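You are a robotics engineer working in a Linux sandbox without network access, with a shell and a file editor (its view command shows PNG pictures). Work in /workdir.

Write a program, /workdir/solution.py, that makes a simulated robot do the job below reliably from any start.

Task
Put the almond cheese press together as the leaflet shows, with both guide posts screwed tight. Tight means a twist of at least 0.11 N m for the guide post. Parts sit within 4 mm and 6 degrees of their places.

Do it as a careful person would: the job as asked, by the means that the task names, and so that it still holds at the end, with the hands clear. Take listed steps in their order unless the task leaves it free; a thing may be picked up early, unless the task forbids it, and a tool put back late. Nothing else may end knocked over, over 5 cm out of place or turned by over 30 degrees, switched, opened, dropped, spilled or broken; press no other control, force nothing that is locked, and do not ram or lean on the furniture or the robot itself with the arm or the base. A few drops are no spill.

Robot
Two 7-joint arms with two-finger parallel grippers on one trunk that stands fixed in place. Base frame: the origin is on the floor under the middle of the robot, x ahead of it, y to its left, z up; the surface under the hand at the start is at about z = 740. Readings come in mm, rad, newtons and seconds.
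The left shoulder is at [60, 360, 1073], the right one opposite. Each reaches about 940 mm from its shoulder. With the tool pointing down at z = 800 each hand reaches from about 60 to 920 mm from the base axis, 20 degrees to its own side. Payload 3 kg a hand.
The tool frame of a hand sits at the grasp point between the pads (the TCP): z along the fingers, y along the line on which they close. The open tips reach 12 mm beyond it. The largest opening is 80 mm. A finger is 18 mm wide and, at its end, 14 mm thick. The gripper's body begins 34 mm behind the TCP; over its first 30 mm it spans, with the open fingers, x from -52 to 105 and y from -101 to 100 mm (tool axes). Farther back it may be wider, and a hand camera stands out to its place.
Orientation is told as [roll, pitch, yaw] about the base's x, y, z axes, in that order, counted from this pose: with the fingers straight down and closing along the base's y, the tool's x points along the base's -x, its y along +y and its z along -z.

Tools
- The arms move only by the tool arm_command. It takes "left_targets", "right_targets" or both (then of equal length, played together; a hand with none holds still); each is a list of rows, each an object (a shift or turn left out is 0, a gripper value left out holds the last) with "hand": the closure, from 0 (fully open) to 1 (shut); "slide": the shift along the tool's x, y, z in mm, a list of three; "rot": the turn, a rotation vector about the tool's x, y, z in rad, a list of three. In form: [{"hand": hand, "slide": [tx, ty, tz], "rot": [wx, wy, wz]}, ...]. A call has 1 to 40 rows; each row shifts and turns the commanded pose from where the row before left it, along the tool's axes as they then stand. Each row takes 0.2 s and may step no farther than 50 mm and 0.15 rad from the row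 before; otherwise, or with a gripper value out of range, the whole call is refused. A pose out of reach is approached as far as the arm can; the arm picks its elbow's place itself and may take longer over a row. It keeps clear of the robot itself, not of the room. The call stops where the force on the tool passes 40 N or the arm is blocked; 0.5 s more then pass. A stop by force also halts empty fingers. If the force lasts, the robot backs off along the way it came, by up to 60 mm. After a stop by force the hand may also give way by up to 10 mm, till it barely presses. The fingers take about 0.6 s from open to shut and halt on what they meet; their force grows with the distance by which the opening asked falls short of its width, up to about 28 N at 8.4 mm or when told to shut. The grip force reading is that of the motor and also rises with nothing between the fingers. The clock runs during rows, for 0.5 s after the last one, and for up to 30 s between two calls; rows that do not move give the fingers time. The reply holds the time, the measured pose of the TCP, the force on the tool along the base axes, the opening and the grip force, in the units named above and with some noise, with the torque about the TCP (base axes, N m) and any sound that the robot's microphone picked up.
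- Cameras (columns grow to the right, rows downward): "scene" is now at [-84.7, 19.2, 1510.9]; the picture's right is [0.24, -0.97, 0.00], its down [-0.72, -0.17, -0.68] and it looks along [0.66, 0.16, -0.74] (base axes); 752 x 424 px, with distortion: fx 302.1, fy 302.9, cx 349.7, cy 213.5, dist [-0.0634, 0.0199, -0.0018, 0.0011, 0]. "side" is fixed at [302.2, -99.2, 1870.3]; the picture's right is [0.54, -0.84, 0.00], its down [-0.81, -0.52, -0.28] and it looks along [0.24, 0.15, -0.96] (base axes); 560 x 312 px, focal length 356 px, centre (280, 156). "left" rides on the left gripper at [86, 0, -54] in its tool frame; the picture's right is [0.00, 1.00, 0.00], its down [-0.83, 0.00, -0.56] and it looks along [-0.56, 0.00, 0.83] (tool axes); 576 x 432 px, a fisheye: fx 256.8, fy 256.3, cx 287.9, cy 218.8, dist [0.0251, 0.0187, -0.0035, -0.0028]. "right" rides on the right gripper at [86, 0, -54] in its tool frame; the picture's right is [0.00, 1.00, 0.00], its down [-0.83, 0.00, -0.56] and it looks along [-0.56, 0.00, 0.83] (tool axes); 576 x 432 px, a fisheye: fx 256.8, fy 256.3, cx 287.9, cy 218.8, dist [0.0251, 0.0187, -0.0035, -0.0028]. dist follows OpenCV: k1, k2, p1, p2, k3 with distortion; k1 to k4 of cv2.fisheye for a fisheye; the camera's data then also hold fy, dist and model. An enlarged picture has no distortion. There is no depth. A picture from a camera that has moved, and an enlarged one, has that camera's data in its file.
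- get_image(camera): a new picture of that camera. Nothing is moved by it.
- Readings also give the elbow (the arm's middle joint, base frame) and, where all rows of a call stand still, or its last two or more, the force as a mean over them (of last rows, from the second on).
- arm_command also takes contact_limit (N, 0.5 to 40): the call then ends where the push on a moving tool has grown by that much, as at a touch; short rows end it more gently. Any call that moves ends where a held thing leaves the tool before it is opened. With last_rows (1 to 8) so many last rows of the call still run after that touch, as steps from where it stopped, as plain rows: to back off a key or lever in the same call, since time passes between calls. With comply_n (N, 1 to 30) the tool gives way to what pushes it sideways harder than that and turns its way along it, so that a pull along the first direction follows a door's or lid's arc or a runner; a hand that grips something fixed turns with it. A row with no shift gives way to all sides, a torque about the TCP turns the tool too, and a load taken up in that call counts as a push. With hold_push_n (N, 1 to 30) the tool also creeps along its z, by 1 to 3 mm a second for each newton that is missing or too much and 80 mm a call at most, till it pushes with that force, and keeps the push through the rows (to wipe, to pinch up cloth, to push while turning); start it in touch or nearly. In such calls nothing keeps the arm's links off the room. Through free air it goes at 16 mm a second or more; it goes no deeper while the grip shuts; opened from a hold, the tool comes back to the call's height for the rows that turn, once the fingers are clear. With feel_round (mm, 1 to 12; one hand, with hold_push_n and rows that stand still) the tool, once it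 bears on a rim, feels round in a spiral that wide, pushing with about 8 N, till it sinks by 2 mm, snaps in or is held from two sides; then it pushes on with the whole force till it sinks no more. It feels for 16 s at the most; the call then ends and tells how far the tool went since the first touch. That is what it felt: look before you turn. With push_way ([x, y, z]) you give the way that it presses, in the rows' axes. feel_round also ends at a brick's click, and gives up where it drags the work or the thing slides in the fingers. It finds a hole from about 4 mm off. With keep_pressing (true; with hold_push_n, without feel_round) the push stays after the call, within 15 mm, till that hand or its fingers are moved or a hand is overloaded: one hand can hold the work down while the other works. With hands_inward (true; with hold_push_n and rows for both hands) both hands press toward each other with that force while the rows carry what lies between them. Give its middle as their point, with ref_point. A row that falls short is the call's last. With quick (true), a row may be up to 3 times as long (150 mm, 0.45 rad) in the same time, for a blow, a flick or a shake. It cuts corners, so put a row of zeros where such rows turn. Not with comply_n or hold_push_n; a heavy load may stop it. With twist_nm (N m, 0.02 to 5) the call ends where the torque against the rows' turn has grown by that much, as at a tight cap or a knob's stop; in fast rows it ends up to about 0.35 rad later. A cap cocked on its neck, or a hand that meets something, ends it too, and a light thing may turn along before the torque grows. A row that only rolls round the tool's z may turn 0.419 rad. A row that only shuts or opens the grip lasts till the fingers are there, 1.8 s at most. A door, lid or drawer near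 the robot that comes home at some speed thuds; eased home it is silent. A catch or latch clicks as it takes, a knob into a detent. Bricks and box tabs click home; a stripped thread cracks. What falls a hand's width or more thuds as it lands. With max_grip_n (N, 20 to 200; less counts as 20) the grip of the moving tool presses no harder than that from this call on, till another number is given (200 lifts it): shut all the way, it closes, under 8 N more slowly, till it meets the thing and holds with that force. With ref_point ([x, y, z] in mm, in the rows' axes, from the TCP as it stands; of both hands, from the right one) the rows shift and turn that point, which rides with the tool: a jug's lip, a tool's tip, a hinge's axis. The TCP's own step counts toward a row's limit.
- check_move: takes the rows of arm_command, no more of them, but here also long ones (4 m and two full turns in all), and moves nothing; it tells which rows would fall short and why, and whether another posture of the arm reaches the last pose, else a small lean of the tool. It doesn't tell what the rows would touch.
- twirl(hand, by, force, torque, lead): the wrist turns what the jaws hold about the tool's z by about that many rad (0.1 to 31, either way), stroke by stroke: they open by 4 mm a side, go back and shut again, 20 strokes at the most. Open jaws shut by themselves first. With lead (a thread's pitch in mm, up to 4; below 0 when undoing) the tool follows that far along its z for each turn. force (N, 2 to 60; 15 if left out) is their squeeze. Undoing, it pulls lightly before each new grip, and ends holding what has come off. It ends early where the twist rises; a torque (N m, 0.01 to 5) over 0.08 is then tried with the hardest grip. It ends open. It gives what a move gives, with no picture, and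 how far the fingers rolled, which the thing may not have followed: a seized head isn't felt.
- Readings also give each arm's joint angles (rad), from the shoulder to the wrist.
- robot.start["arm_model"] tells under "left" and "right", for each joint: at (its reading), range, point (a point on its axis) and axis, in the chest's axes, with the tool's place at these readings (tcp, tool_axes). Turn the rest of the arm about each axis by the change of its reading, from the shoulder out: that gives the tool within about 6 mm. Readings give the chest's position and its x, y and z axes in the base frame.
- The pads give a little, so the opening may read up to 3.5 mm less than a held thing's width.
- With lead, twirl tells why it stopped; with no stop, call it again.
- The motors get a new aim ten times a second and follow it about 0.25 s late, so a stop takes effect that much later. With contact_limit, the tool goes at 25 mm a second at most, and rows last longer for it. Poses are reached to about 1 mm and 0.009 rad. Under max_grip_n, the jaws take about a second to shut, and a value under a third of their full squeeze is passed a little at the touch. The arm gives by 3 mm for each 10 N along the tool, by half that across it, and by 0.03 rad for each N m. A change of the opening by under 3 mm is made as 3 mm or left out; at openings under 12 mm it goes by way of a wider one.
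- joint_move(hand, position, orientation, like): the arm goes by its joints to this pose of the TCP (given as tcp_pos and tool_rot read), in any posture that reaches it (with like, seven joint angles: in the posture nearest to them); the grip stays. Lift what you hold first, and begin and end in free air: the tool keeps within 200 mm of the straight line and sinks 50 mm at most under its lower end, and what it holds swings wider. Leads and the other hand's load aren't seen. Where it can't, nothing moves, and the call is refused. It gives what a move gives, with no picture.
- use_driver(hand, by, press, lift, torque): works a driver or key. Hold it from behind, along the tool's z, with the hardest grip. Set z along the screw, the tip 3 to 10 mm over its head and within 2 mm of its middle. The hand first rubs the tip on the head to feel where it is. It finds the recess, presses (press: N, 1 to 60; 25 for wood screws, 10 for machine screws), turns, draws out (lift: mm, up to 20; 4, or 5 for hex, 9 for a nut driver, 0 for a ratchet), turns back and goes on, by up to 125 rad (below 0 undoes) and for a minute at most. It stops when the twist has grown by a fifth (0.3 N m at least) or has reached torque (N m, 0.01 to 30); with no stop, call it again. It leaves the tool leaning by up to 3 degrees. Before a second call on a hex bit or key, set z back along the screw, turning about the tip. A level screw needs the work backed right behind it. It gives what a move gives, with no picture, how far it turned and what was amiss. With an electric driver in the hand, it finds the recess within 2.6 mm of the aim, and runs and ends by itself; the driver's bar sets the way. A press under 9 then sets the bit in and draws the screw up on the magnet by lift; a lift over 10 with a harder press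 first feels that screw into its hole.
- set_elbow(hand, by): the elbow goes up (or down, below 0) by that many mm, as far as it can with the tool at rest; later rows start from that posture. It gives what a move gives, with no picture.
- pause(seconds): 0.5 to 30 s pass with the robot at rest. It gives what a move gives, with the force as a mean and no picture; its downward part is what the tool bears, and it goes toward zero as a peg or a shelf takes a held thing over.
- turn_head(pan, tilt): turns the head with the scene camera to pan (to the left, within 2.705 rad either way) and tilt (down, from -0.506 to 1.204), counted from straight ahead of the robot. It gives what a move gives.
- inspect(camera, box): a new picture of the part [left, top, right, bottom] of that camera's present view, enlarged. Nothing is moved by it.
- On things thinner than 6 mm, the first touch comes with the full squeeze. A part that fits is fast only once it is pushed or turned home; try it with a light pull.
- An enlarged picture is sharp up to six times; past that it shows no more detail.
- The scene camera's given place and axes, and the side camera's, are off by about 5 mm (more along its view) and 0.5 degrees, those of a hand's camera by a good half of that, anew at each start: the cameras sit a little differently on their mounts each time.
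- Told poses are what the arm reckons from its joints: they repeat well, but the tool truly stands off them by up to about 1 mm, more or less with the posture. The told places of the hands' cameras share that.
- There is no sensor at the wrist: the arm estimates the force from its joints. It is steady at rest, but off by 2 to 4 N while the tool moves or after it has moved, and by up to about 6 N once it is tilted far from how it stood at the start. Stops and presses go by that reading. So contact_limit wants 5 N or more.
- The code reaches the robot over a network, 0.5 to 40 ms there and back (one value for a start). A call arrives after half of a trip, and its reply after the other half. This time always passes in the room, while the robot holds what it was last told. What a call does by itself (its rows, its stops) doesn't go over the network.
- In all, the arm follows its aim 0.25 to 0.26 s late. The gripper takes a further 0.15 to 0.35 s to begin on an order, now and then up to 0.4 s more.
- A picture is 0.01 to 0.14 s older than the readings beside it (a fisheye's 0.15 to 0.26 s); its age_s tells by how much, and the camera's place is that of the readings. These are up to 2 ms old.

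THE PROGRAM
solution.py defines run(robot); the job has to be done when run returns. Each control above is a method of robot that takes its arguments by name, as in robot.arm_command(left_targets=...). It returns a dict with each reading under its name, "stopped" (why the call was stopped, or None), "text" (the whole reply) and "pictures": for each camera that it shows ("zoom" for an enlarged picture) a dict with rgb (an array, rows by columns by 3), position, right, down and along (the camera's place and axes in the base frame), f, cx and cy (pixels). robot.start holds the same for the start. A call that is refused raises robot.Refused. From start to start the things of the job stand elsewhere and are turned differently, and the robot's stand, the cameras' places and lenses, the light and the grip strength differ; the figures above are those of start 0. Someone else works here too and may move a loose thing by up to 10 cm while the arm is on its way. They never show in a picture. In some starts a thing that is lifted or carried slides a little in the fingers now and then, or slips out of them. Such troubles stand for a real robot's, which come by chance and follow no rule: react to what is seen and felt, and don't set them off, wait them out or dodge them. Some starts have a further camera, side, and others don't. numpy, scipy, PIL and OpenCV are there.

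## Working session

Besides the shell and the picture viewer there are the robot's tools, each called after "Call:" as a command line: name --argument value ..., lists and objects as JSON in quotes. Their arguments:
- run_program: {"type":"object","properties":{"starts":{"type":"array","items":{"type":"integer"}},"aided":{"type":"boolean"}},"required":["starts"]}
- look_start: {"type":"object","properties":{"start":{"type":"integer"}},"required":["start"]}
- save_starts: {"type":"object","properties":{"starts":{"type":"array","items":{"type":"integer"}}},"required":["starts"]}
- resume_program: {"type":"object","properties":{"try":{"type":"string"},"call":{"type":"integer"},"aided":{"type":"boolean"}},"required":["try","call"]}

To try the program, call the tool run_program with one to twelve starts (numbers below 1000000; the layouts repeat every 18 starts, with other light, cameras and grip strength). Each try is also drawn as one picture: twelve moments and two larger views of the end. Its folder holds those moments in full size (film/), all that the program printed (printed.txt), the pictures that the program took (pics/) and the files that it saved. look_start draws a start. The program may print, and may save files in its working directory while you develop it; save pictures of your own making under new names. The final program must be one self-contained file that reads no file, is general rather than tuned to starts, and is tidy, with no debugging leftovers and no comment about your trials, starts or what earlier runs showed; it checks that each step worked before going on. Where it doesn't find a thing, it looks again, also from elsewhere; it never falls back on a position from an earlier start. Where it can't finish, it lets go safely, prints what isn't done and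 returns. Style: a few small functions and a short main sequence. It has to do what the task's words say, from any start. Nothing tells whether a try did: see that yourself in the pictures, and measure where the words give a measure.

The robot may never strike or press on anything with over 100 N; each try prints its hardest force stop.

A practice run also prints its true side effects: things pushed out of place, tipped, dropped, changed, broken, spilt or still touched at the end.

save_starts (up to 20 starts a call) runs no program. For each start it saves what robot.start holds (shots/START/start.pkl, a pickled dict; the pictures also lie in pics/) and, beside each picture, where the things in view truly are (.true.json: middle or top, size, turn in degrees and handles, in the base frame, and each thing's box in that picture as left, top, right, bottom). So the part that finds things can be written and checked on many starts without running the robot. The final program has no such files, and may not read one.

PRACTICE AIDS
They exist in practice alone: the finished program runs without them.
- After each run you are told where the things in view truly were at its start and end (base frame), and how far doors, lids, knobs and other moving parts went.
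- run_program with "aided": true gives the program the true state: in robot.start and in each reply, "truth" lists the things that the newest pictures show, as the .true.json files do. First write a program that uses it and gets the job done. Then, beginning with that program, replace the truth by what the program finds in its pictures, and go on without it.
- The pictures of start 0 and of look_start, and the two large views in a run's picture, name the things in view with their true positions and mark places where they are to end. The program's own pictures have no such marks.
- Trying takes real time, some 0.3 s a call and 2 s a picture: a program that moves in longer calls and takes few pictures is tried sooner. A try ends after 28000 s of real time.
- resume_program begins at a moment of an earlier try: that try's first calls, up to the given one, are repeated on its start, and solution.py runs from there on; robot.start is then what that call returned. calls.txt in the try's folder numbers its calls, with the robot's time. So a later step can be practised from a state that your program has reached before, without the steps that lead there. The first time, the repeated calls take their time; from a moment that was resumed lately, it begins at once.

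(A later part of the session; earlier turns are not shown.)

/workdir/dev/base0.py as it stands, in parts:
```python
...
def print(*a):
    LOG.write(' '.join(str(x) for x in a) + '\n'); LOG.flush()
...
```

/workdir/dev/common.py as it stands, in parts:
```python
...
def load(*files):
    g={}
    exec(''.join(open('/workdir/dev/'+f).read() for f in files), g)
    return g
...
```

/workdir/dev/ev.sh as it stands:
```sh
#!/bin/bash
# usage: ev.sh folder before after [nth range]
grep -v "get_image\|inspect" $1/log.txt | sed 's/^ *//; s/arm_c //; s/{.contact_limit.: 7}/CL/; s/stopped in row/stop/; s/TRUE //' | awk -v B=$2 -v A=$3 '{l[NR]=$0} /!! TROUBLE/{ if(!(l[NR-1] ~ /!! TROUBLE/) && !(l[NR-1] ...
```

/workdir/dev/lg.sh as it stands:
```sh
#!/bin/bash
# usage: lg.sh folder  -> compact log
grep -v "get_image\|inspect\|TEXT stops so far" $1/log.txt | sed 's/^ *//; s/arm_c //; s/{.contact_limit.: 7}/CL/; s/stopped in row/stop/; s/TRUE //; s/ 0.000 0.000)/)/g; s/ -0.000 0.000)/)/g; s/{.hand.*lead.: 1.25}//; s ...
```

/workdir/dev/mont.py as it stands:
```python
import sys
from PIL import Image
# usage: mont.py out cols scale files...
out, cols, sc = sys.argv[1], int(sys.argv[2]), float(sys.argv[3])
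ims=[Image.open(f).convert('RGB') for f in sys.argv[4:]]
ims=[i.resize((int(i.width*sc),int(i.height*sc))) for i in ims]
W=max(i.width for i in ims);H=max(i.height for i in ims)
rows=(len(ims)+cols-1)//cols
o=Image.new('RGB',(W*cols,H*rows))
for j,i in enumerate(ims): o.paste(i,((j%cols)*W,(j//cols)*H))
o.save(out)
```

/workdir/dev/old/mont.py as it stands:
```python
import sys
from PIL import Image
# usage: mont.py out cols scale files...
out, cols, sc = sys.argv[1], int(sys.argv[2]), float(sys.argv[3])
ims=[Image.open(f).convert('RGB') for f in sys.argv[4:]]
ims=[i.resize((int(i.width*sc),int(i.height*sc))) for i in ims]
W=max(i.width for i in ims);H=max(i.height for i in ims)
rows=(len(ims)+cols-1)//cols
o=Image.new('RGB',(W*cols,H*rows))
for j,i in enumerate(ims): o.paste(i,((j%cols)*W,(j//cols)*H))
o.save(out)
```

```bash
cd /workdir; for s in 111 110 104; do echo "=== $s"; grep -n -E "TROUBLE|^ *> (fit|set_aside|take|set_down|hunt|survey|topple)|LOCATE" runs/014_start$s/log.txt | sed 's/ 0.000 0.000)/)/g; s/  */ /g' | awk '/TROUBLE/{if(!f){for(i=NR-3;i<NR;i++)print l[i]}; f=1} {l[NR]=$0} f{print}' | cut -c1-250 | head -32; done
```

```text
=== 111
53:> survey 
77:> set_aside board(771.0 53.4 740.0 | 1.631) (661.8 55.5 849.0 | 1.623)
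78: > take board(771.0 53.4 740.0 | 1.631) Plan(3.66 left g(48.0 0.0 33.0 | -1.309) w10 from (771.0 53.4 740.0 | 1.631) to (350.0 150.0 740.0 | -1.571))
84: !! TROUBLE the board is not where it was
85: !! TROUBLE the board is not where it was
86: !! TROUBLE the board is not where it was
87:> survey 
97: > hunt board
110: LOCATE hunt024 board [770.95 53.44] 13s ('board(761.4 -6.4 782.2 | 1.602 0.002 3.123)', 'mid', array([761.74, -6.4 , 761.17]), 'tilt 179', array([0.17, 0.23, 0.2 , 0.15, 0.12, 0.2 ])) [([763.0, -5.0, 761.0], 0, [740.0, 782.0])]
125:> set_aside board(761.4 -6.4 782.2 | 1.602 0.002 3.123) (661.4 55.4 849.0 | 1.624)
126: > topple board(761.4 -6.4 782.2 | 1.602 0.002 3.123)
127: !! TROUBLE no hand can get at the board
128: !! TROUBLE no hand can get at the board
129:> survey 
153:> set_aside board(755.0 -3.4 782.2 | 1.536 0.002 3.123) (661.6 55.5 849.0 | 1.623)
154: > topple board(755.0 -3.4 782.2 | 1.536 0.002 3.123)
155: !! TROUBLE no hand can get at the board
156: !! TROUBLE no hand can get at the board
157:> survey 
179:> set_aside board(755.4 -4.0 782.2 | 1.524 0.002 3.123) (661.8 55.4 849.0 | 1.623)
180: > topple board(755.4 -4.0 782.2 | 1.524 0.002 3.123)
181: !! TROUBLE no hand can get at the board
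182: !! TROUBLE no hand can get at the board
183:> survey 
205:> set_aside board(755.6 -4.2 782.2 | 1.521 0.002 3.123) (661.9 55.3 849.0 | 1.624)
206: > topple board(755.6 -4.2 782.2 | 1.521 0.002 3.123)
207: !! TROUBLE no hand can get at the board
208: !! TROUBLE no hand can get at the board
209:> survey 
231:> set_aside board(755.6 -4.2 782.2 | 1.523 0.002 3.123) (661.9 55.6 849.0 | 1.623)
232: > topple board(755.6 -4.2 782.2 | 1.523 0.002 3.123)
233: !! TROUBLE no hand can get at the board
=== 110
204: > take post(754.9 355.0 754.0 | 2.128) Plan(0.00 left g(0.0 0.0 143.0 | 0.000) w20 from (754.9 355.0 754.0 | -0.752) to (697.4 -7.0 771.0 | -1.274))
268:> fit tray 0
277: > take tray(612.5 335.6 740.0 | 1.589) Plan(2.08 left g(0.0 -38.7 22.0 | 0.000) w2.5 from (612.5 335.6 740.0 | -1.552) to (693.2 91.4 766.0 | -1.553))
290: !! TROUBLE the fingers did not close on the tray
291: !! TROUBLE the fingers did not close on the tray
296:> survey 
305: > hunt tray
318: LOCATE hunt071 tray [613.85 336.26] 11s ('tray(643.1 405.4 765.1 | -1.560 0.004 -3.119)', 'mid', array([643.38, 405.49, 753.13]), 'tilt 179', array([0.7 , 0.79, 0.67, 0.69, 0.62, 0.68])) [([642.0, 406.0, 752.0], 0, [740.0, 764.0])]
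333:> fit tray 0
334: > set_aside tray(643.1 405.4 765.1 | -1.560 0.004 -3.119) (693.3 91.4 766.0 | 1.589)
335: > topple tray(643.1 405.4 765.1 | -1.560 0.004 -3.119)
341: > survey 
351: > hunt tray
364: LOCATE hunt075 tray [643.11 405.44] 10s ('tray(643.2 405.4 765.3 | 1.579 -0.003 3.114)', 'mid', array([643.54, 405.48, 753.33]), 'tilt 178', array([0.67, 0.75, 0.68, 0.64, 0.62, 0.73])) [([642.0, 406.0, 752.0], 0, [740.0, 764.0])]
379: > set_aside tray(643.2 405.4 765.3 | 1.579 -0.003 3.114) (693.2 91.2 766.0 | 1.589)
380: > topple tray(643.2 405.4 765.3 | 1.579 -0.003 3.114)
386: > survey 
395: > hunt tray
408: LOCATE hunt079 tray [643.21 405.44] 10s ('tray(643.7 405.8 766.1 | 1.588 -0.014 3.114)', 'mid', array([644.05, 405.97, 754.06]), 'tilt 178', array([0.59, 0.71, 0.6 , 0.52, 0.57, 0.69])) [([642.0, 406.0, 752.0], 0, [740.0, 764.0])]
423: > set_aside tray(643.7 405.8 766.1 | 1.588 -0.014 3.114) (693.1 91.2 766.0 | 1.589)
424: > topple tray(643.7 405.8 766.1 | 1.588 -0.014 3.114)
430: > survey 
439: > hunt tray
453: LOCATE hunt083 tray [643.72 405.8 ] 10s ('tray(643.0 405.3 764.8 | 1.579 0.000 3.121)', 'mid', array([643.23, 405.32, 752.84]), 'tilt 179', array([0.7 , 0.77, 0.66, 0.7 , 0.69, 0.79])) [([642.0, 406.0, 752.0], 0, [740.0, 764.0])]
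468: > set_aside tray(643.0 405.3 764.8 | 1.579 0.000 3.121) (693.1 91.2 766.0 | 1.590)
469: > topple tray(643.0 405.3 764.8 | 1.579 0.000 3.121)
475: > survey 
484: > hunt tray
498: LOCATE hunt087 tray [642.97 405.32] 11s ('tray(643.1 405.2 765.0 | -1.563 0.002 -3.120)', 'mid', array([643.38, 405.18, 752.97]), 'tilt 179', array([0.71, 0.76, 0.68, 0.67, 0.67, 0.77])) [([642.0, 406.0, 752.0], 0, [740.0, 764.0])]
513: !! TROUBLE no hand can fit the tray
514:> survey 
537:> fit tray 0
=== 104
52:> survey 
76:> set_aside board(823.9 90.9 740.0 | 1.475) (701.5 168.8 849.0 | 1.540)
77: > take board(823.9 90.9 740.0 | 1.475) Plan(4.65 left g(48.0 0.0 33.0 | -1.833 -0.150 0.000) w10 from (823.9 90.9 740.0 | 1.475) to (450.0 -200.0 740.0 | 1.047))
83: !! TROUBLE the board is not where it was
84: !! TROUBLE the board is not where it was
85: !! TROUBLE the board is not where it was
86:> survey 
95: > hunt board
108: LOCATE hunt024 board [823.85 90.87] 12s ('board(797.8 130.0 782.1 | 1.453 0.000 3.119)', 'mid', array([798.24, 129.93, 761.08]), 'tilt 179', array([0.12, 0.5 , 0.21, 0.12, 0.18, 0.16])) [([799.0, 129.0, 761.0], 0, [740.0, 782.0])]
123:> set_aside board(797.8 130.0 782.1 | 1.453 0.000 3.119) (701.5 169.1 849.0 | 1.538)
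124: > topple board(797.8 130.0 782.1 | 1.453 0.000 3.119)
125: !! TROUBLE no hand can get at the board
126: !! TROUBLE no hand can get at the board
127:> survey 
150:> set_aside board(796.4 129.2 740.0 | 1.456) (701.3 169.0 849.0 | 1.539)
151: > take board(796.4 129.2 740.0 | 1.456) Plan(3.21 left g(48.0 0.0 33.0 | -2.094) w10 from (796.4 129.2 740.0 | 1.456) to (450.0 -200.0 740.0 | 1.047))
169: > set_down left (450.0 -200.0 740.0 | 1.047)
191:> fit post 100
199: > take post(824.6 384.9 754.0 | 1.991) Plan(0.00 left g(0.0 0.0 143.0 | 0.000) w20 from (824.6 384.9 754.0 | -0.627) to (704.3 269.0 771.0 | -0.815))
264:> fit post -100
273: > take post(797.4 443.9 754.0 | 2.002) Plan(0.00 left g(0.0 0.0 143.0 | 0.000) w20 from (797.4 443.9 754.0 | -0.616) to (699.7 69.5 771.0 | -1.336))
338:> fit tray 0
347: > take tray(571.6 403.7 740.0 | 1.738) Plan(2.09 left g(0.0 -38.7 22.0 | 0.000) w2.5 from (571.6 403.7 740.0 | -1.404) to (699.7 167.5 766.0 | -1.624))
395:> fit mould 38
405: > take mould(532.1 12.4 740.0 | 0.000) Plan(2.60 left g(0.0 0.0 42.0 | 0.000) w58 from (532.1 12.4 740.0 | -0.785) to (697.1 130.4 770.0 | -0.852))
451:> fit mould -38
461: > take mould(660.8 -93.8 740.0 | 0.000) Plan(2.48 left g(0.0 0.0 42.0 | 0.000) w58 from (660.8 -93.8 740.0 | -1.309) to (701.4 206.1 770.0 | -1.109))
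511:> fit follower 38
520: > take follower(430.8 0.1 740.0 | 0.000) Plan(1.84 left g(0.0 0.0 70.0 | 0.000) w24 from (430.8 0.1 740.0 | -1.571) to (701.5 206.0 774.0 | -1.107))
565:> fit follower -38
574: > take follower(597.2 -237.1 740.0 | 0.000) Plan(3.24 left g(0.0 0.0 70.0 | 0.000 -0.150 0.000) w24 from (597.2 -237.1 740.0 | -1.047) to (698.0 130.1 774.0 | -0.849))
600: !! TROUBLE the left hand was stopped: stopped in row 9 (left hand): the held thing left the tool; the commanded pose is now the measured one
```

```bash
cd /workdir; cat dev/t_hunt.py; ls runs/*/hunt*.pkl | wc -l; for d in runs/*/; do n=$(ls $d/hunt*.pkl 2>/dev/null | wc -l); [ $n -gt 0 ] && echo $d $n; done; nproc; free -g; grep -h LOCATE runs/01[0-5]*/log.txt | sed 's/  */ /g; s/array//g' | awk '{k=$3 int($4/30) $5; print}' | cut -c1-60,120-260 | awk '!s[$3 substr($0,length($0)-30)]++' | head -50
```

```text
import sys, pickle
from common import *
exec(''.join(open('/workdir/dev/' + f).read() for f in 'a_geom.py b_vision.py c_find.py d_arm.py e_cell.py f_plan.py g_job.py'.split()))
def unpack(ts): return [Thing(k, T, [Prism(*s) for s in ss]) for k, T, ss in ts]
def hunt_data(f):
    d = pickle.load(open(f, 'rb'))
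    views = []
    for p, T, b in d['views']:
        views.append(View(p, T, unpack(b)))
    return views, d['kind'], d['place'], unpack(d['known']), unpack(d['clues']), d['truth']
def crop(views, part, name, draw=True, size=300):
    ims = []
    for v in views:
        uv = v.pixels(part.surface()); c = (uv.min(0) + uv.max(0)) / 2; r = (uv.max(0) - uv.min(0)).max() * 0.7
        M = np.array([[size / 2 / r, 0, size / 2 - c[0] * size / 2 / r], [0, size / 2 / r, size / 2 - c[1] * size / 2 / r]])
        im = cv2.warpAffine(v.pic['rgb'], M, (size, size), flags=cv2.INTER_CUBIC)
        if draw:
            for u in v.edges([part])[1]: cv2.circle(im, tuple(int(x) for x in M @ [*u, 1]), 1, (255, 0, 255), -1)
        ims.append(im)
    cv2.imwrite(name, np.hstack(ims)[..., ::-1])
    return np.hstack(ims)
if __name__ == '__main__':
    views, kind, place, known, clues, truth = hunt_data(sys.argv[1])
    part = locate(views, kind, place, known, clues)
    print(part.T, [q for q in truth if kind in q['name']])
    cv2.imwrite('/tmp/h.png', np.vstack([crop(views, part, '/tmp/h.png', False), crop(views, part, '/tmp/h.png')])[..., ::-1])
    import resource; print('peak MB', resource.getrusage(resource.RUSAGE_SELF).ru_maxrss / 1024)
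62
runs/012_start13/ 1
runs/013_start10/ 1
runs/013_start11/ 1
runs/013_start13/ 1
runs/013_start15/ 1
runs/014_start100/ 2
runs/014_start101/ 1
runs/014_start102/ 29
runs/014_start104/ 8
runs/014_start105/ 4
runs/014_start106/ 1
runs/014_start107/ 2
runs/014_start110/ 8
runs/014_start111/ 2
2
               total        used        free      shared  buff/cache   available
Mem:               3           0           3           0           0           3
Swap:              0           0           0
 LOCATE hunt040 post [798.29 322.84] 8s ('post(773.1 434.2 76]), 'tilt 90', ([0.73, 0.76, 0.73, 0.72, 0.71, 0.6 ])) [([818.0, 385.0, 838.0], 0, [754.0, 923.0]), ([691.0, 412.0, 750.0], 90, [737.0, 763.
 LOCATE hunt037 post [653.68 260.53] 9s ('post(537.3 401.8 7 ]), 'tilt 90', ([0.73, 0.73, 0.74, 0.74, 0.74, 0.66])) [([747.0, 443.0, 838.0], 0, [754.0, 923.0]), ([484.0, 339.0, 750.0], 90, [739.0, 761.
 LOCATE hunt027 board [ 400.23 -125.19] 4s ('board(356.1 -14 761. ]), 'tilt 0', ([0.89])) [([357.0, -150.0, 761.0], 0, [740.0, 782.0])]
 LOCATE hunt037 post [702.32 251.77] 9s ('post(746.0 282.5 953]), 'tilt 180', ([0.4 , 0.52, 0.6 , 0.37, 0.3 , 0.46])) [([803.0, 385.0, 838.0], 0, [754.0, 923.0]), ([747.0, 283.0, 824.0], 0, [740.0, 909
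 LOCATE hunt037 post [723.54 283.74] 8s ('post(740.2 316.0 7]), 'tilt 95', ([0.58, 0.62, 0.57, 0.65, 0.57, 0.66])) [([783.0, 421.0, 838.0], 0, [754.0, 923.0]), ([727.0, 233.0, 781.0], 95, [761.0, 802.0
 LOCATE hunt119 mould [706.26 130.3 ] 7s ('mould(702.4 128.544]), 'tilt 7', ([0.71, 0.63, 0.69, 0.69, 0.76, 0.72])) [([711.0, 57.0, 797.0], 0, [770.0, 825.0]), ([704.0, 129.0, 800.0], 6, [769.0, 832.0]
 LOCATE hunt137 follower [539.07 46.5 ] 10s ('follower(570.9 759.29]), 'tilt 100', ([0.63, 0.67, 0.59, 0.63, 0.69, 0.73])) [([702.0, 204.0, 811.0], 0, [774.0, 849.0]), ([591.0, 53.0, 759.0], 101, [718.
 LOCATE hunt173 follower [572.36 20.47] 11s ('follower(570.9, 759.21]), 'tilt 100', ([0.67, 0.65, 0.64, 0.59, 0.7 , 0.71])) [([702.0, 204.0, 811.0], 0, [774.0, 849.0]), ([591.0, 53.0, 759.0], 101, [718
 LOCATE hunt104 mould [693.58 121.99] 8s ('mould(688.6 125.7.66]), 'tilt 7', ([0.69, 0.72, 0.71, 0.64, 0.74, 0.59])) [([708.0, -77.0, 767.0], 0, [740.0, 795.0]), ([693.0, 125.0, 801.0], 7, [768.0, 833.
 LOCATE hunt122 mould [693.58 121.91] 8s ('mould(688.3 123.70.67]), 'tilt 7', ([0.71, 0.75, 0.71, 0.65, 0.72, 0.61])) [([708.0, -77.0, 767.0], 0, [740.0, 795.0]), ([692.0, 124.0, 800.0], 6, [769.0, 832
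 LOCATE hunt146 mould [571.87 70.06] 8s ('mould(487.4 82.8 79]), 'tilt 106', ([0.9 , 0.8 , 0.8 , 0.87, 0.87, 0.85])) [([515.0, 89.0, 775.0], 73, [729.0, 821.0]), ([694.0, 122.0, 797.0], 0, [770.0, 825.
 LOCATE hunt215 follower [ 545.24 -117.53] 9s ('follower(54417.65, 776. ]), 'tilt 0', ([0.79, 0.71, 0.75, 0.79, 0.78, 0.77])) [([545.0, -117.0, 777.0], 0, [740.0, 815.0]), ([650.0, -258.0, 777.0], 0, [
 LOCATE hunt139 follower [825.8 -55.57] 8s ('follower(901.9  776. ]), 'tilt 0', ([0.74, 0.58, 0.74, 0.72, 0.74, 0.77])) [([663.0, 252.0, 811.0], 0, [774.0, 849.0]), ([903.0, -91.0, 777.0], 0, [740.0, 8
 LOCATE hunt104 mould [658.66 125.27] 8s ('mould(655.6 129.8.45]), 'tilt 7', ([0.69, 0.75, 0.75, 0.68, 0.73, 0.56])) [([702.0, -114.0, 767.0], 0, [740.0, 795.0]), ([655.0, 128.0, 800.0], 6, [770.0, 831
 LOCATE hunt071 tray [613.85 336.26] 11s ('tray(643.1 405.4 .13]), 'tilt 179', ([0.7 , 0.79, 0.67, 0.69, 0.62, 0.68])) [([642.0, 406.0, 752.0], 0, [740.0, 764.0])]
 LOCATE hunt135 mould [656.91 92.96] 8s ('mould(653.4 96.7 7]), 'tilt 7', ([0.74, 0.61, 0.67, 0.71, 0.73, 0.79])) [([657.0, 96.0, 800.0], 6, [769.0, 832.0]), ([664.0, 19.0, 797.0], 0, [770.0, 825.0])]
```

```bash
cd /workdir; grep -n "LOCATE" runs/014_start104/log.txt | cut -c1-330 | sed -n 2,3p; dev/ev.sh runs/014_start104 16 3 4 5 | cut -c1-200; cd dev; python3 t_hunt.py ../runs/014_start104/hunt137.pkl
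```

```text
629:    LOCATE hunt137 follower [539.07  46.5 ] 10s ('follower(570.9 21.8 766.0 | -2.119 1.391 3.142)', 'mid', array([590.11,  53.32, 759.29]), 'tilt 100', array([0.63, 0.67, 0.59, 0.63, 0.69, 0.73])) [([702.0, 204.0, 811.0], 0, [774.0, 849.0]), ([591.0, 53.0, 759.0], 101, [718.0, 800.0])]
689:    LOCATE hunt143 follower [571.72  19.62] 9s ('follower(571.0 22.0 766.0 | -2.119 1.388 -3.142)', 'mid', array([590.22,  53.53, 759.18]), 'tilt 100', array([0.68, 0.66, 0.62, 0.67, 0.72, 0.75])) [([702.0, 204.0, 811.0], 0, [774.0, 849.0]), ([591.0, 53.0, 759.0], 101, [718.0, 800.0])]
----- 4
stand(810.6 414.1 740.0 | 2.002 0.000 0.000) 
weight(907.8 -208.4 740.0 | 0.000 0.000 0.000) [911.0, -208.0] z[740.0, 771.0] yaw -125.0 tilt 0 err [-3.2  -0.42]
weight(782.7 -161.5 740.0 | 0.000 0.000 0.000) [785.0, -162.0] z[740.0, 771.0] yaw 98.0 tilt 0 err [-2.3   0.51]
follower(570.9 21.8 766.0 | -2.119 1.391 3.142) [591.0, 53.0] z[718.0, 800.0] yaw -41.0 tilt 101 err [-20.11 -31.17]
> fit  follower -38
> set_aside  follower(570.9 21.8 766.0 | -2.119 1.391 3.142) (698.0 130.0 774.0 | -0.840 0.000 0.000)
> take  follower(570.9 21.8 766.0 | -2.119 1.391 3.142) Plan(29.75 right g(-4.3 0.0 67.5 | 3.142 -1.042 3.142) w24 from (570.9 21.8 766.0 | -2.119 1.391 3.142) to (450.0 0.0 766.1 | -0.785 1.377 3.142
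#402 t752 r 1  [330.3, -710.2, 1099.7] [-0.003, 0.003, -0.6] F [1.7, 0.4, 0.1] w 38.0 0.0 
#403 t757 l 23  [330.1, 710.0, 1101.8] [0.002, 0.0, 0.599] F [1.5, 2.1, -1.1] w 38.0 0.1 
#404 t763 r 25  [605.5, 79.4, 894.6] [0.002, -0.347, 1.021] F [0.3, 1.7, -0.7] w 38.0 0.0 
#405 t764 r 3  [606.8, 79.8, 818.1] [-0.005, -0.354, 1.023] F [0.8, 0.6, -0.9] w 38.0 0.1 
> glance  right follower(570.9 21.8 766.0 | -2.119 1.391 3.142)
fit138 follower(571.9 19.6 766.4 | -2.111 1.391 3.142) d [-0.26 0.04 -0.99 | 0.0026 0.0000 0.0005] q 0.61 like 0.75 [591.0, 53.0] z[718.0, 800.0] yaw -41.0 tilt 101 err [-19.12 -33.44]
fit139 follower(571.7 19.6 766.2 | -2.109 1.391 3.142) d [-0.25 0.17 -0.08 | 0.0075 -0.0000 0.0014] q 0.58 like 0.58 [591.0, 53.0] z[718.0, 800.0] yaw -41.0 tilt 101 err [-19.28 -33.38]
#410 t767 r 1  [606.0, 77.2, 817.9] [0.002, -0.349, 1.033] F [1.1, 0.9, -1.5] w 38.0 0.0 
#411 t771 r 20 CL [606.8, 76.9, 774.7] [0.0, -0.351, 1.033] F [0.8, 1.1, 0.7] w 38.0 0.1 stop 17 (right hand): the force on the tool changed by as much as was asked; the
!! TROUBLE the fingers did not close on the follower
!! TROUBLE the fingers did not close on the follower
!! TROUBLE the fingers did not close on the follower
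> let_go  right
----- 5
weight(908.0 -208.7 740.0 | 0.000 0.000 0.000) [911.0, -208.0] z[740.0, 771.0] yaw -125.0 tilt 0 err [-2.98 -0.67]
follower(571.0 22.0 766.0 | -2.119 1.388 -3.142) [591.0, 53.0] z[718.0, 800.0] yaw -41.0 tilt 101 err [-19.99 -30.95]
> fit  follower -38
> set_aside  follower(571.0 22.0 766.0 | -2.119 1.388 -3.142) (697.0 129.6 774.0 | -0.844 0.000 0.000)
> take  follower(571.0 22.0 766.0 | -2.119 1.388 -3.142) Plan(30.46 right g(-9.3 0.0 66.3 | 3.142 -1.192 3.142) w24 from (571.0 22.0 766.0 | -2.119 1.388 -3.142) to (450.0 0.0 766.1 | -0.785 1.377 3.1
#438 t827 r 1  [330.2, -710.2, 1099.4] [-0.002, 0.0, -0.602] F [0.9, -0.1, -1.5] w 38.0 0.0 
#439 t833 l 24  [326.2, 709.7, 1098.4] [-0.002, 0.0, 0.611] F [0.3, 1.4, -0.6] w 38.0 0.1 
#440 t833 l 1  [330.4, 709.7, 1100.0] [0.003, 0.007, 0.591] F [-0.9, 2.1, -0.3] w 38.0 0.1 
#441 t839 r 25  [604.5, 80.4, 915.2] [0.0, -0.199, 1.023] F [0.9, 0.1, -0.2] w 38.0 0.1 
#442 t840 r 1  [606.4, 78.3, 912.9] [0.0, -0.197, 1.023] F [0.6, 1.0, -0.7] w 38.0 0.1 
#443 t841 r 3  [605.7, 80.5, 824.0] [-0.001, -0.199, 1.023] F [0.8, 0.9, 0.2] w 38.0 0.1 
> glance  right follower(571.0 22.0 766.0 | -2.119 1.388 -3.142)
fit144 follower(572.2 19.1 766.1 | -2.103 1.388 -3.142) d [-0.09 0.27 -0.08 | 0.0095 -0.0000 0.0018] q 0.66 like 0.72 [591.0, 53.0] z[718.0, 800.0] yaw -41.0 tilt 101 err [-18.76 -33.87]
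fit145 follower(571.9 19.4 766.5 | -2.107 1.388 3.142) d [-0.48 0.45 -0.01 | 0.0129 0.0000 0.0024] q 0.62 like 0.58 [591.0, 53.0] z[718.0, 800.0] yaw -41.0 tilt 101 err [-19.11 -33.58]
#448 t844 r 1  [606.5, 76.6, 822.6] [-0.002, -0.199, 1.038] F [0.2, 1.0, 0.7] w 38.0 0.0 
#449 t848 r 20 CL [606.3, 76.4, 775.9] [0.0, -0.196, 1.035] F [1.0, 1.0, 1.2] w 38.0 0.1 stop 19 (right hand): the force on the tool changed by as much as was asked; the
!! TROUBLE the fingers did not close on the follower
!! TROUBLE the fingers did not close on the follower
!! TROUBLE the fingers did not close on the follower
> let_go  right
[[-9.29235885e-02 -8.53622191e-01  5.12537180e-01  5.70892168e+02]
 [-1.52280200e-01  5.20892652e-01  8.39929513e-01  2.18266174e+01]
 [-9.83959322e-01  5.55111512e-17 -1.78392973e-01  7.65980130e+02]
 [ 0.00000000e+00  0.00000000e+00  0.00000000e+00  1.00000000e+00]] [{'name': 'follower', 'centre': [702.0, 204.0, 811.0], 'size': [49.0, 49.0, 75.0], 'yaw': 132.0, 'tilt': 0, 'foot_top_z': [774.0, 849.0]}, {'name': 'follower', 'centre': [591.0, 53.0, 759.0], 'size': [49.0, 49.0, 75.0], 'yaw': -41.0, 'tilt': 101, 'foot_top_z': [718.0, 800.0]}]
peak MB 207.515625
```

```bash
cd /workdir; python3 dev/mont.py /tmp/m.png 2 0.8 runs/014_start104/fit138.jpg runs/014_start104/fit139.jpg runs/014_start104/fit144.jpg runs/014_start104/fit145.jpg; grep -n -A3 "#411 \|#449 " runs/014_start104/log.txt | cut -c1-700; grep -n "CL\|contact_limit" runs/014_start104/log.txt | tail -7 | cut -c1-200
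```

```text
657:      #411 t771 arm_c r 20 {'contact_limit': 7} [606.8, 76.9, 774.7] [0.0, -0.351, 1.033] F [0.8, 1.1, 0.7] w 38.0 0.1 stopped in row 17 (right hand): the force on the tool changed by as much as was asked; the
658-      !! TROUBLE the fingers did not close on the follower
659-    !! TROUBLE the fingers did not close on the follower
660-  !! TROUBLE the fingers did not close on the follower
--
719:      #449 t848 arm_c r 20 {'contact_limit': 7} [606.3, 76.4, 775.9] [0.0, -0.196, 1.035] F [1.0, 1.0, 1.2] w 38.0 0.1 stopped in row 19 (right hand): the force on the tool changed by as much as was asked; the
720-      !! TROUBLE the fingers did not close on the follower
721-    !! TROUBLE the fingers did not close on the follower
722-  !! TROUBLE the fingers did not close on the follower
657:      #411 t771 arm_c r 20 {'contact_limit': 7} [606.8, 76.9, 774.7] [0.0, -0.351, 1.033] F [0.8, 1.1, 0.7] w 38.0 0.1 stopped in row 17 (right hand): the force on the tool changed by as much as w
719:      #449 t848 arm_c r 20 {'contact_limit': 7} [606.3, 76.4, 775.9] [0.0, -0.196, 1.035] F [1.0, 1.0, 1.2] w 38.0 0.1 stopped in row 19 (right hand): the force on the tool changed by as much as w
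779:      #485 t928 arm_c r 20 {'contact_limit': 7} [606.1, 77.2, 774.2] [-0.002, -0.354, 1.034] F [-1.2, -2.0, 2.5] w 38.0 0.1 stopped in row 18 (right hand): the force on the tool changed by as much
841:      #523 t1006 arm_c r 21 {'contact_limit': 7} [605.9, 77.7, 775.3] [-0.004, -0.197, 1.031] F [0.2, 0.8, 0.7] w 38.0 0.0 stopped in row 19 (right hand): the force on the tool changed by as much 
902:      #560 t1083 arm_c r 20 {'contact_limit': 7} [605.7, 78.1, 775.1] [-0.002, -0.2, 1.037] F [-0.1, 0.4, 0.6] w 38.0 0.0 stopped in row 18 (right hand): the force on the tool changed by as much a
961:      #595 t1161 arm_c r 20 {'contact_limit': 7} [606.8, 76.8, 776.0] [-0.004, -0.202, 1.031] F [0.3, 0.2, 1.1] w 38.0 0.8 stopped in row 19 (right hand): the force on the tool changed by as much 
1023:      #633 t1244 arm_c r 21 {'contact_limit': 7} [605.6, 76.7, 775.1] [0.0, -0.196, 1.037] F [0.1, 0.2, 0.4] w 38.0 0.1 stopped in row 19 (right hand): the force on the tool changed by as much as
```

View /tmp/m.png

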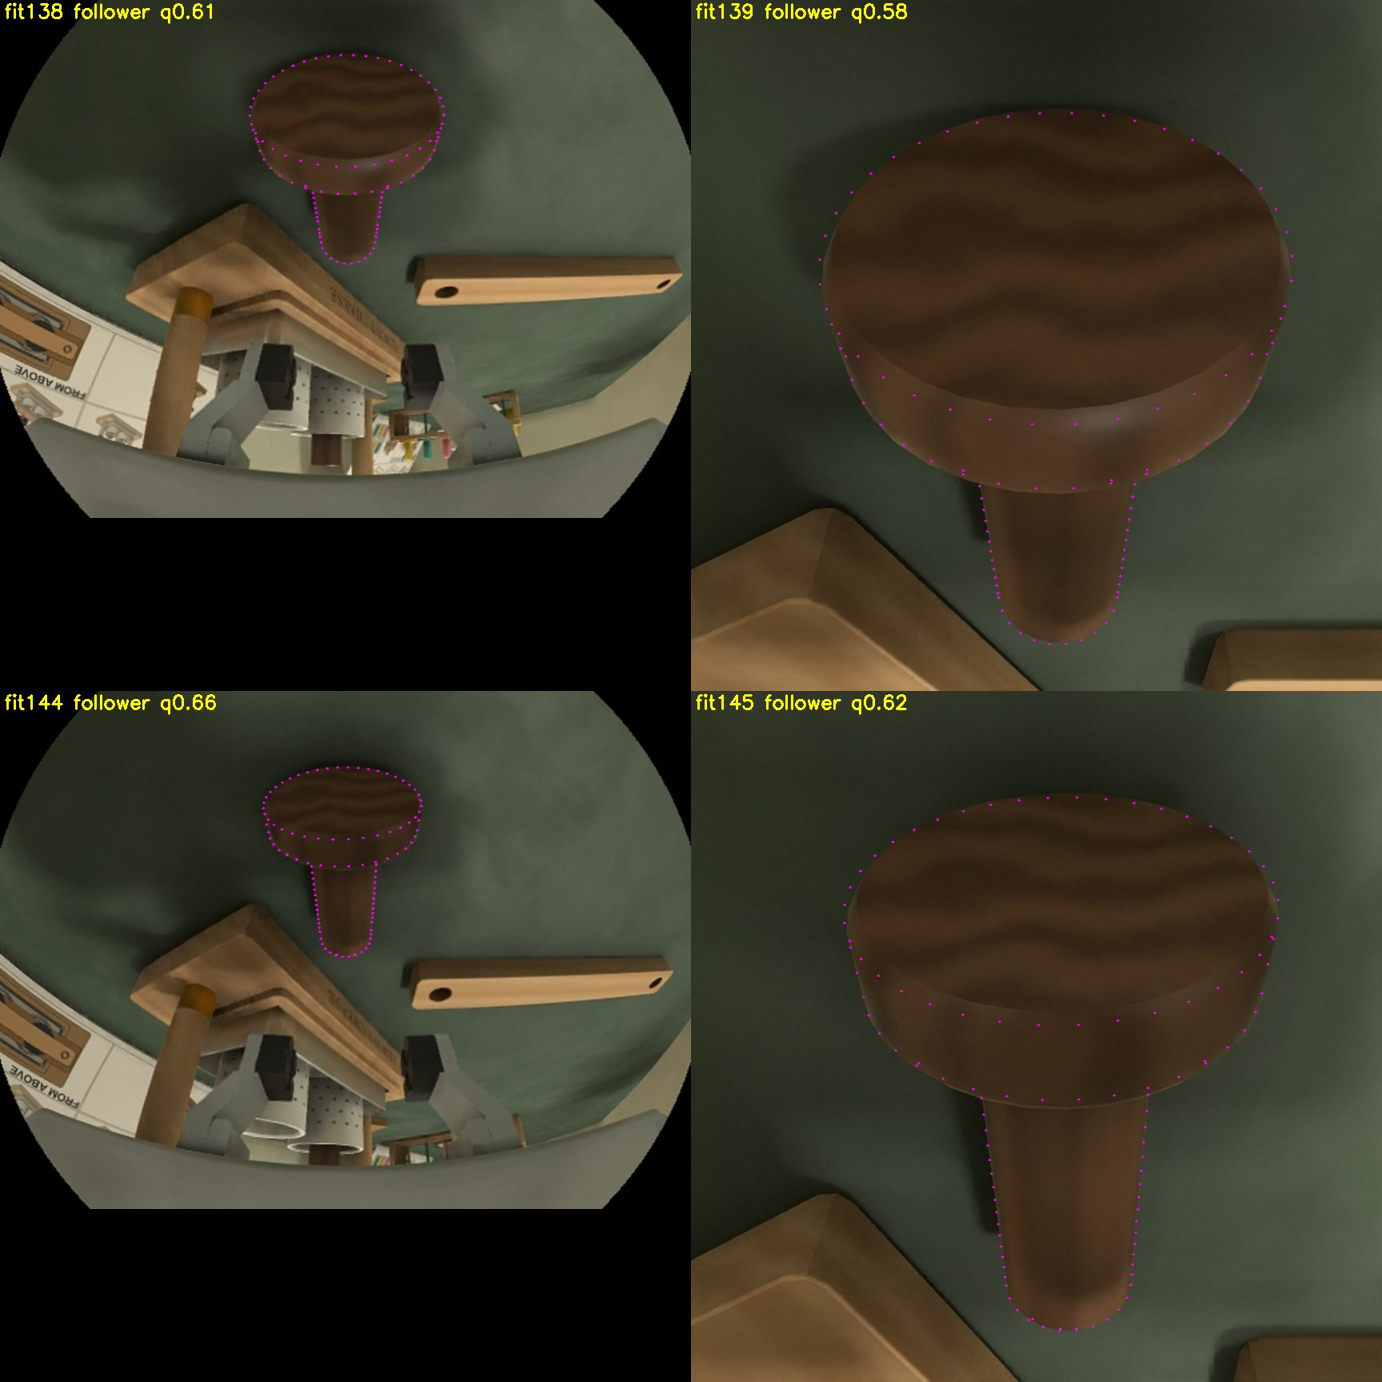

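```bash
cd /workdir; python3 -c "
import pickle
s=pickle.load(open('shots/0/start.pkl','rb'))
import pprint; pprint.pprint(s['arm_model'],width=200)
print([k for k in s])
"; grep -n "fall\|short\|joint\b\|other arm" runs/014_start10[057]/log.txt | cut -c1-520 | awk 'NR<=4 || NR%9==0' | head -24; cat dev/e2.py | head -50
```

```text
{'left': {'at': [0.03718, -0.06999, 0.03211, 2.13454, 0.00192, 1.07739, 0.06754],
          'axis': [[0.0, 0.0, -1.0], [0.0372, 0.9993, 0.0], [0.0698, -0.0026, -0.9976], [0.0691, 0.9976, 0.0022], [-0.8785, 0.0598, 0.474], [0.0682, 0.9977, 0.0005], [0.0003, -0.0006, 1.0]],
          'point': [[60.0, 360.0, 0.0], [60.0, 360.0, 0.0], [37.9, 360.8, 315.2], [120.0, 355.1, 321.0], [496.4, 329.3, 211.6], [496.4, 329.3, 211.6], [584.1, 323.3, 104.6]],
          'range': [[-2.86234, 2.86234], [-1.72788, 1.72788], [-2.86234, 2.86234], [0.10472, 3.03687], [-2.86234, 2.86234], [-0.57596, 3.12414], [-3.64774, 2.07694]],
          'slides': [False, False, False, False, False, False, False],
          'tcp': [584.1, 323.4, 4.6],
          'tool_axes': [[-1.0, 0.0008, 0.0003], [0.0008, 1.0, 0.0006], [-0.0003, 0.0006, -1.0]]},
 'right': {'at': [0.28222, -0.18605, 0.09355, 2.39896, 0.02129, 0.92712, 0.36146],
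           'axis': [[0.0, 0.0, 1.0], [-0.2785, 0.9604, 0.0], [-0.1776, -0.0515, 0.9827], [-0.3654, 0.9307, -0.0173], [0.7488, 0.2829, -0.5994], [-0.3536, 0.9354, -0.0002], [0.0009, 0.0001, -1.0]],
           'point': [[60.0, -360.0, 0.0], [60.0, -360.0, 0.0], [3.9, -376.3, 310.5], [79.3, -346.4, 325.7], [412.4, -218.6, 161.6], [412.4, -218.6, 161.6], [494.8, -187.5, 54.6]],
           'range': [[-2.86234, 2.86234], [-1.72788, 1.72788], [-2.86234, 2.86234], [0.10472, 3.03687], [-2.86234, 2.86234], [-0.57596, 3.12414], [-3.64774, 2.07694]],
           'slides': [False, False, False, False, False, False, False],
           'tcp': [494.9, -187.5, -45.4],
           'tool_axes': [[-1.0, 0.0001, -0.0009], [0.0001, 1.0, 0.0001], [0.0009, 0.0001, -1.0]]}}
['stopped', 'text', 't', 'left_tcp_pos', 'left_tool_rot', 'left_contact_force', 'left_torque', 'left_grip_width', 'left_finger_force', 'left_joint angles', 'left_elbow', 'right_tcp_pos', 'right_tool_rot', 'right_contact_force', 'right_torque', 'right_grip_width', 'right_finger_force', 'right_joint angles', 'right_elbow', 'chest position', 'chest axes', 'head pan, tilt', 'pictures', 'arm_model']
runs/014_start100/log.txt:642:         TEXT right hand out of reach, approached as far as the arm can: row 6 (row 6: the arm would meet the other arm; short by 22.0 mm and 0.0 rad)
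runs/014_start100/log.txt:644:         TEXT right hand out of reach, approached as far as the arm can: row 1 (row 1: the arm would meet the other arm; short by 30.0 mm and 0.0 rad)
runs/014_start100/log.txt:646:         TEXT right hand out of reach, approached as far as the arm can: row 1 (row 1: the arm would meet the other arm; short by 30.0 mm and 0.0 rad)
runs/014_start100/log.txt:648:         TEXT right hand out of reach, approached as far as the arm can: row 1 (row 1: the arm would meet the other arm; short by 30.0 mm and 0.0 rad)
runs/014_start105/log.txt:1310:       TEXT left hand out of reach, approached as far as the arm can: row 1 (row 1: joint 1 at its end (1 is at the shoulder); short by 25.0 mm and 0.035 rad)
runs/014_start105/log.txt:1362:    !! TROUBLE the left hand fell short
runs/014_start105/log.txt:1451:       TEXT left hand out of reach, approached as far as the arm can: row 1 (row 1: joint 1 at its end (1 is at the shoulder); short by 26.0 mm and 0.052 rad)
runs/014_start105/log.txt:1503:    !! TROUBLE the left hand fell short
runs/014_start107/log.txt:1312:       TEXT left hand out of reach, approached as far as the arm can: row 1 (row 1: joint 1 at its end (1 is at the shoulder); short by 16.0 mm and 0.0 rad) / stops so far: 1, the hardest at 40 N
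runs/014_start107/log.txt:1372:    !! TROUBLE the left hand fell short
runs/014_start107/log.txt:1473:       TEXT left hand out of reach, approached as far as the arm can: row 1 (row 1: joint 1 at its end (1 is at the shoulder); short by 13.0 mm and 0.0 rad) / stops so far: 1, the hardest at 40 N
def run(robot):
    st = {'r': robot.start}
    L, R = Arm(robot, 'left', st), Arm(robot, 'right', st)
    shots = {}
    def shot(name, arm, P, rad):
        pic = zoom(arm, P, rad)
        shots[name] = dict(pic=pic, side=arm.side, p=arm.p, R=arm.R)
        print(name, pic['f'])
    def views(name, arm, P, rad, h, yaws, ahead=(20,)):
        for yaw in yaws:
          for a in ahead:
            # camera is 'a' mm short of the point
            D = down(yaw)
            p = np.array([P[0], P[1], h]) + D @ [a - 86, 0, 0]
            arm.move(p, D); arm.cmd([{}])
            shot('%s_%.1f_%d' % (name, yaw, a), arm, P, rad)
    L.move([450, 420, 1000], down(0))
    views('weight', R, [752, -123, 760], 45, 860, [0, 0.8, -0.8], (60,))
    views('mould', R, [604, -254, 770], 55, 880, [0, 1.2], (10, 110))
    views('follower', R, [527, -140, 775], 55, 880, [0, 1.2], (30, 130))
    views('bar', R, [454, 147, 750], 125, 900, [0, -1.2], (60,))
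    views('base', R, [638, 63, 765], 130, 920, [0, 0.9, -0.9], (80,))
    views('stud', R, [660, -34, 770], 30, 850, [0, -1.2], (90,))
    views('board', R, [771, 67, 760], 125, 900, [0], (60, 200))
    views('boardend', R, [773, 0, 760], 55, 860, [0], (60, 150))
    R.move([450, -300, 1000], down(0))
    views('tray', L, [465, 455, 750], 90, 880, [0, -1.0, 1.0], (30,))
    views('tray', L, [465, 455, 750], 90, 880, [0], (130,))
    L.move([450, 400, 1000], down(0))
    views('post', L, [626, 333, 915], 25, 980, [0, -1.0], (40, 130))
    views('posts', L, [626, 365, 840], 100, 950, [0], (220,))
    L.move([500, 160, 1000], down(0))
    R.move([500, -150, 1000], down(0))
    R.move([500, -150, 1050], rot([1.0, 0, 0]) @ Rot.from_rotvec([0, 0, -1.57]).as_matrix())
    shot('handside', R, L.p + [0, 0, 70], 130)
    L.move([500, 160, 1000], down(1.57))
    shot('handfront', R, L.p + [0, 0, 70], 130)
    L.move([500, 160, 1000], down(0))
    L.move([500, 160, 1000], down(-1.57))
    shot('handback', R, L.p + [0, 0, 70], 130)
    shot('finger', R, L.p + [0, 0, 10], 65)
    shot('leaflet', R, [870, 60, 870], 170)
    shots['Lp'] = L.p
    save('shots', shots)
```

```bash
cd /workdir; dev/lg.sh runs/014_start105 260 | grep -n -B14 -m1 "joint 1 at" | cut -c1-250; echo; dev/lg.sh runs/014_start107 260 | grep -n -B14 -m1 "joint 1 at"| cut -c1-250; head -c 1500 runs/014_start107/calls.txt; ls runs/014_start107 | grep -v "^fit"
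```

```text
1093-follower(650.5 -261.3 740.0 | 0.000) [650.0, -258.0] z[740.0, 815.0] yaw -67.0 tilt 0 err [ 0.46 -3.31]
1094-weight(826.3 -216.8 740.0 | 0.000) [824.0, -214.0] z[740.0, 771.0] yaw 42.0 tilt 0 err [ 2.3 -2.8]
1095-weight(816.7 -78.6 740.0 | 0.000) [816.0, -77.0] z[740.0, 771.0] yaw -43.0 tilt 0 err [ 0.7  -1.64]
1096-> fit  follower 38
1097-> sight  Plan(1.73 left g(0.0 0.0 70.0 | 0.000) w24 from (544.3 -119.1 738.5 | -1.658) to (697.4 197.9 774.0 | -1.076)) mould(697.4 197.9 770.0 | -1.076) 25
1098-#778 t1205 l 1  [331.4, 710.2, 1102.0] [0.002, 0.004, 0.6] F [0.1, -1.8, -0.9] w 37.8 0.0 
1099-#779 t1211 l 19  [697.9, 198.8, 958.6] [0.0, 0.002, -1.075] F [1.2, -1.1, -1.3] w 37.8 0.0 
1100-#780 t1213 l 3  [697.2, 197.3, 869.3] [0.0, 0.002, -1.075] F [1.4, -2.1, -1.5] w 37.8 0.2 
1101-fit296 base(695.5 161.2 740.1 | 1.526) d [-0.04 -0.36 0.10 | 0.0000 0.0000 0.0034] q 0.57 like 0.49 [698.0, 162.0] z[740.0, 779.0] yaw -93.0 tilt 0 err [-2.53 -0.78]
1102-fit297 mould(695.8 197.9 769.1 | -1.088) d [0.26 0.55 -0.91 | 0.0000 0.0000 -0.0000] q 0.53 like 0.35 [697.0, 199.0] z[770.0, 825.0] yaw -71.0 tilt 180 err [-1.24 -1.14]
1103-> take  follower(544.3 -119.1 738.5 | -1.658) Plan(1.73 left g(0.0 0.0 70.0 | 0.000) w24 from (544.3 -119.1 738.5 | -1.658) to (696.7 197.8 774.0 | -1.088))
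1104-#785 t1216 l 1  [697.2, 197.3, 869.3] [0.0, 0.002, -1.075] F [1.5, -2.1, -1.6] w 37.8 0.1 
1105-#786 t1218 l 3  [696.8, 197.7, 957.3] [0.0, 0.0, -1.075] F [1.2, -1.0, -0.3] w 37.8 0.1 
1106-#787 t1220 l 11  [565.6, -73.2, 958.2] [0.007, 0.0, -1.573] F [0.3, -1.7, -2.7] w 37.8 0.1 
1107:TEXT left hand out of reach, approached as far as the arm can: row 10 (row 10: joint 1 at its end (1 is at the shoulder); short by 19.0 mm and 0.035 rad)

957-board(386.4 -99.2 740.0 | -1.524) [389.0, -99.0] z[740.0, 782.0] yaw -87.0 tilt 0 err [-2.62 -0.18]
958-bar(421.2 161.5 740.0 | 0.544) [422.0, 161.0] z[740.0, 756.0] yaw 31.0 tilt 0 err [-0.8   0.49]
959-stand(645.9 425.7 740.0 | 1.716) 
960-weight(639.1 -221.6 740.0 | 0.000) [640.0, -219.0] z[740.0, 771.0] yaw 101.0 tilt 0 err [-0.85 -2.56]
961-weight(821.0 -130.3 740.0 | 0.000) [821.0, -127.0] z[740.0, 771.0] yaw -38.0 tilt 0 err [-0.01 -3.34]
962-> fit  board 0
963-> sight  Plan(3.84 left g(24.0 0.0 16.0 | 0.000) w52 from (386.4 -99.2 740.0 | -1.524) to (658.2 161.8 849.0 | -1.623)) post(663.4 261.6 766.0 | 1.518) post(652.9 61.9 766.0 | 1.518) 111
964-#663 t1070 l 1  [329.2, 709.7, 1098.6] [0.003, 0.004, 0.6] F [0.7, 0.0, -1.7] w 65.7 0.0 
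965-#664 t1075 l 20  [657.9, 137.3, 977.9] [0.004, -0.004, -1.625] F [1.2, -1.0, -0.5] w 65.7 0.1 
966-fit278 base(659.3 162.7 740.0 | 1.516) d [-0.63 0.36 0.04 | 0.0000 0.0000 -0.0018] q 0.71 like 0.72 [657.0, 163.0] z[740.0, 779.0] yaw -93.0 tilt 0 err [ 2.25 -0.34]
967-fit279 post(665.0 262.6 766.4 | 1.516) d [0.09 -0.32 0.40 | 0.0000 0.0000 -0.0004] q 0.84 like 0.57 [661.0, 263.0] z[766.0, 935.0] yaw -77.0 tilt 0 err [ 4.02 -0.42]
968-> take  board(386.4 -99.2 740.0 | -1.524) Plan(3.84 left g(24.0 0.0 16.0 | 0.000) w52 from (386.4 -99.2 740.0 | -1.524) to (659.5 162.7 849.0 | -1.626))
969-#669 t1078 l 1  [658.1, 138.0, 977.7] [0.005, -0.005, -1.623] F [1.1, -1.7, -0.7] w 65.7 0.0 
970-#670 t1081 l 11  [399.7, -111.3, 923.6] [0.002, 0.004, -1.524] F [0.7, 0.3, -0.4] w 65.7 0.0 
971:TEXT left hand out of reach, approached as far as the arm can: row 11 (row 11: joint 1 at its end (1 is at the shoulder); short by 18.0 mm and 0.0 rad) / stops so far: 1, the hardest at 40 N
1 1.3 s arm_command
2 4.7 s arm_command
3 5.7 s arm_command
4 9.8 s arm_command
5 10.8 s turn_head
6 10.8 s get_image
7 10.9 s inspect
8 10.9 s inspect
9 25.5 s arm_command
10 26.2 s arm_command
11 26.2 s inspect
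12 29.2 s arm_command
13 29.9 s arm_command
14 29.9 s inspect
15 31.9 s arm_command
16 32.6 s arm_command
17 32.6 s inspect
18 34.4 s arm_command
19 35.1 s arm_command
20 35.2 s inspect
21 36.9 s arm_command
22 37.6 s arm_command
23 37.7 s inspect
24 39.6 s arm_command
25 40.3 s arm_command
26 40.4 s inspect
27 46.9 s arm_command
28 47.6 s arm_command
29 51.4 s arm_command
30 52.1 s arm_command
31 52.1 s inspect
32 55.1 s arm_command
33 55.8 s arm_command
34 55.8 s inspect
35 57.8 s arm_command
36 58.5 s arm_command
37 58.5 s inspect
38 60.3 s arm_command
39 61.0 s arm_command
40 61.0 s inspect
41 62.8 s arm_command
42 63.5 s arm_command
43 63.5 s inspect
44 65.6 s arm_command
45 66.3 s arm_command
46 66.3 s inspect
47 72.9 s arm_command
48 73.0 s get_image
49 73.0 s inspect
50 73.0 s inspect
51 102.1 s arm_command
52 107.0 s arm_command
53 107.9 s arm_command
54 108.6 s arm_command
55 108.7 s get_image
56 109.5 s arm_command
57 109.6 s inspect
58 110.4 s arm_command
59 115.1 s arm_command
60 116.2 s arm_command
61 117.7 s arm_command
62 118.5 s arm_command
63 118.5 s inspect
64 119.7 s arm_command
65 122.1 s arm_command
66 124.2 s arm_command
67 125.1 s arm_command
68 125.9 s arm_command
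69 125.9 s inspect
70 126.8 s arm_command
71 127.9 s arm_command
72 129.4 s armcalls.txt
film
film.png
hunt104.pkl
hunt197.pkl
log.txt
pics
printed.txt
solution.py
```

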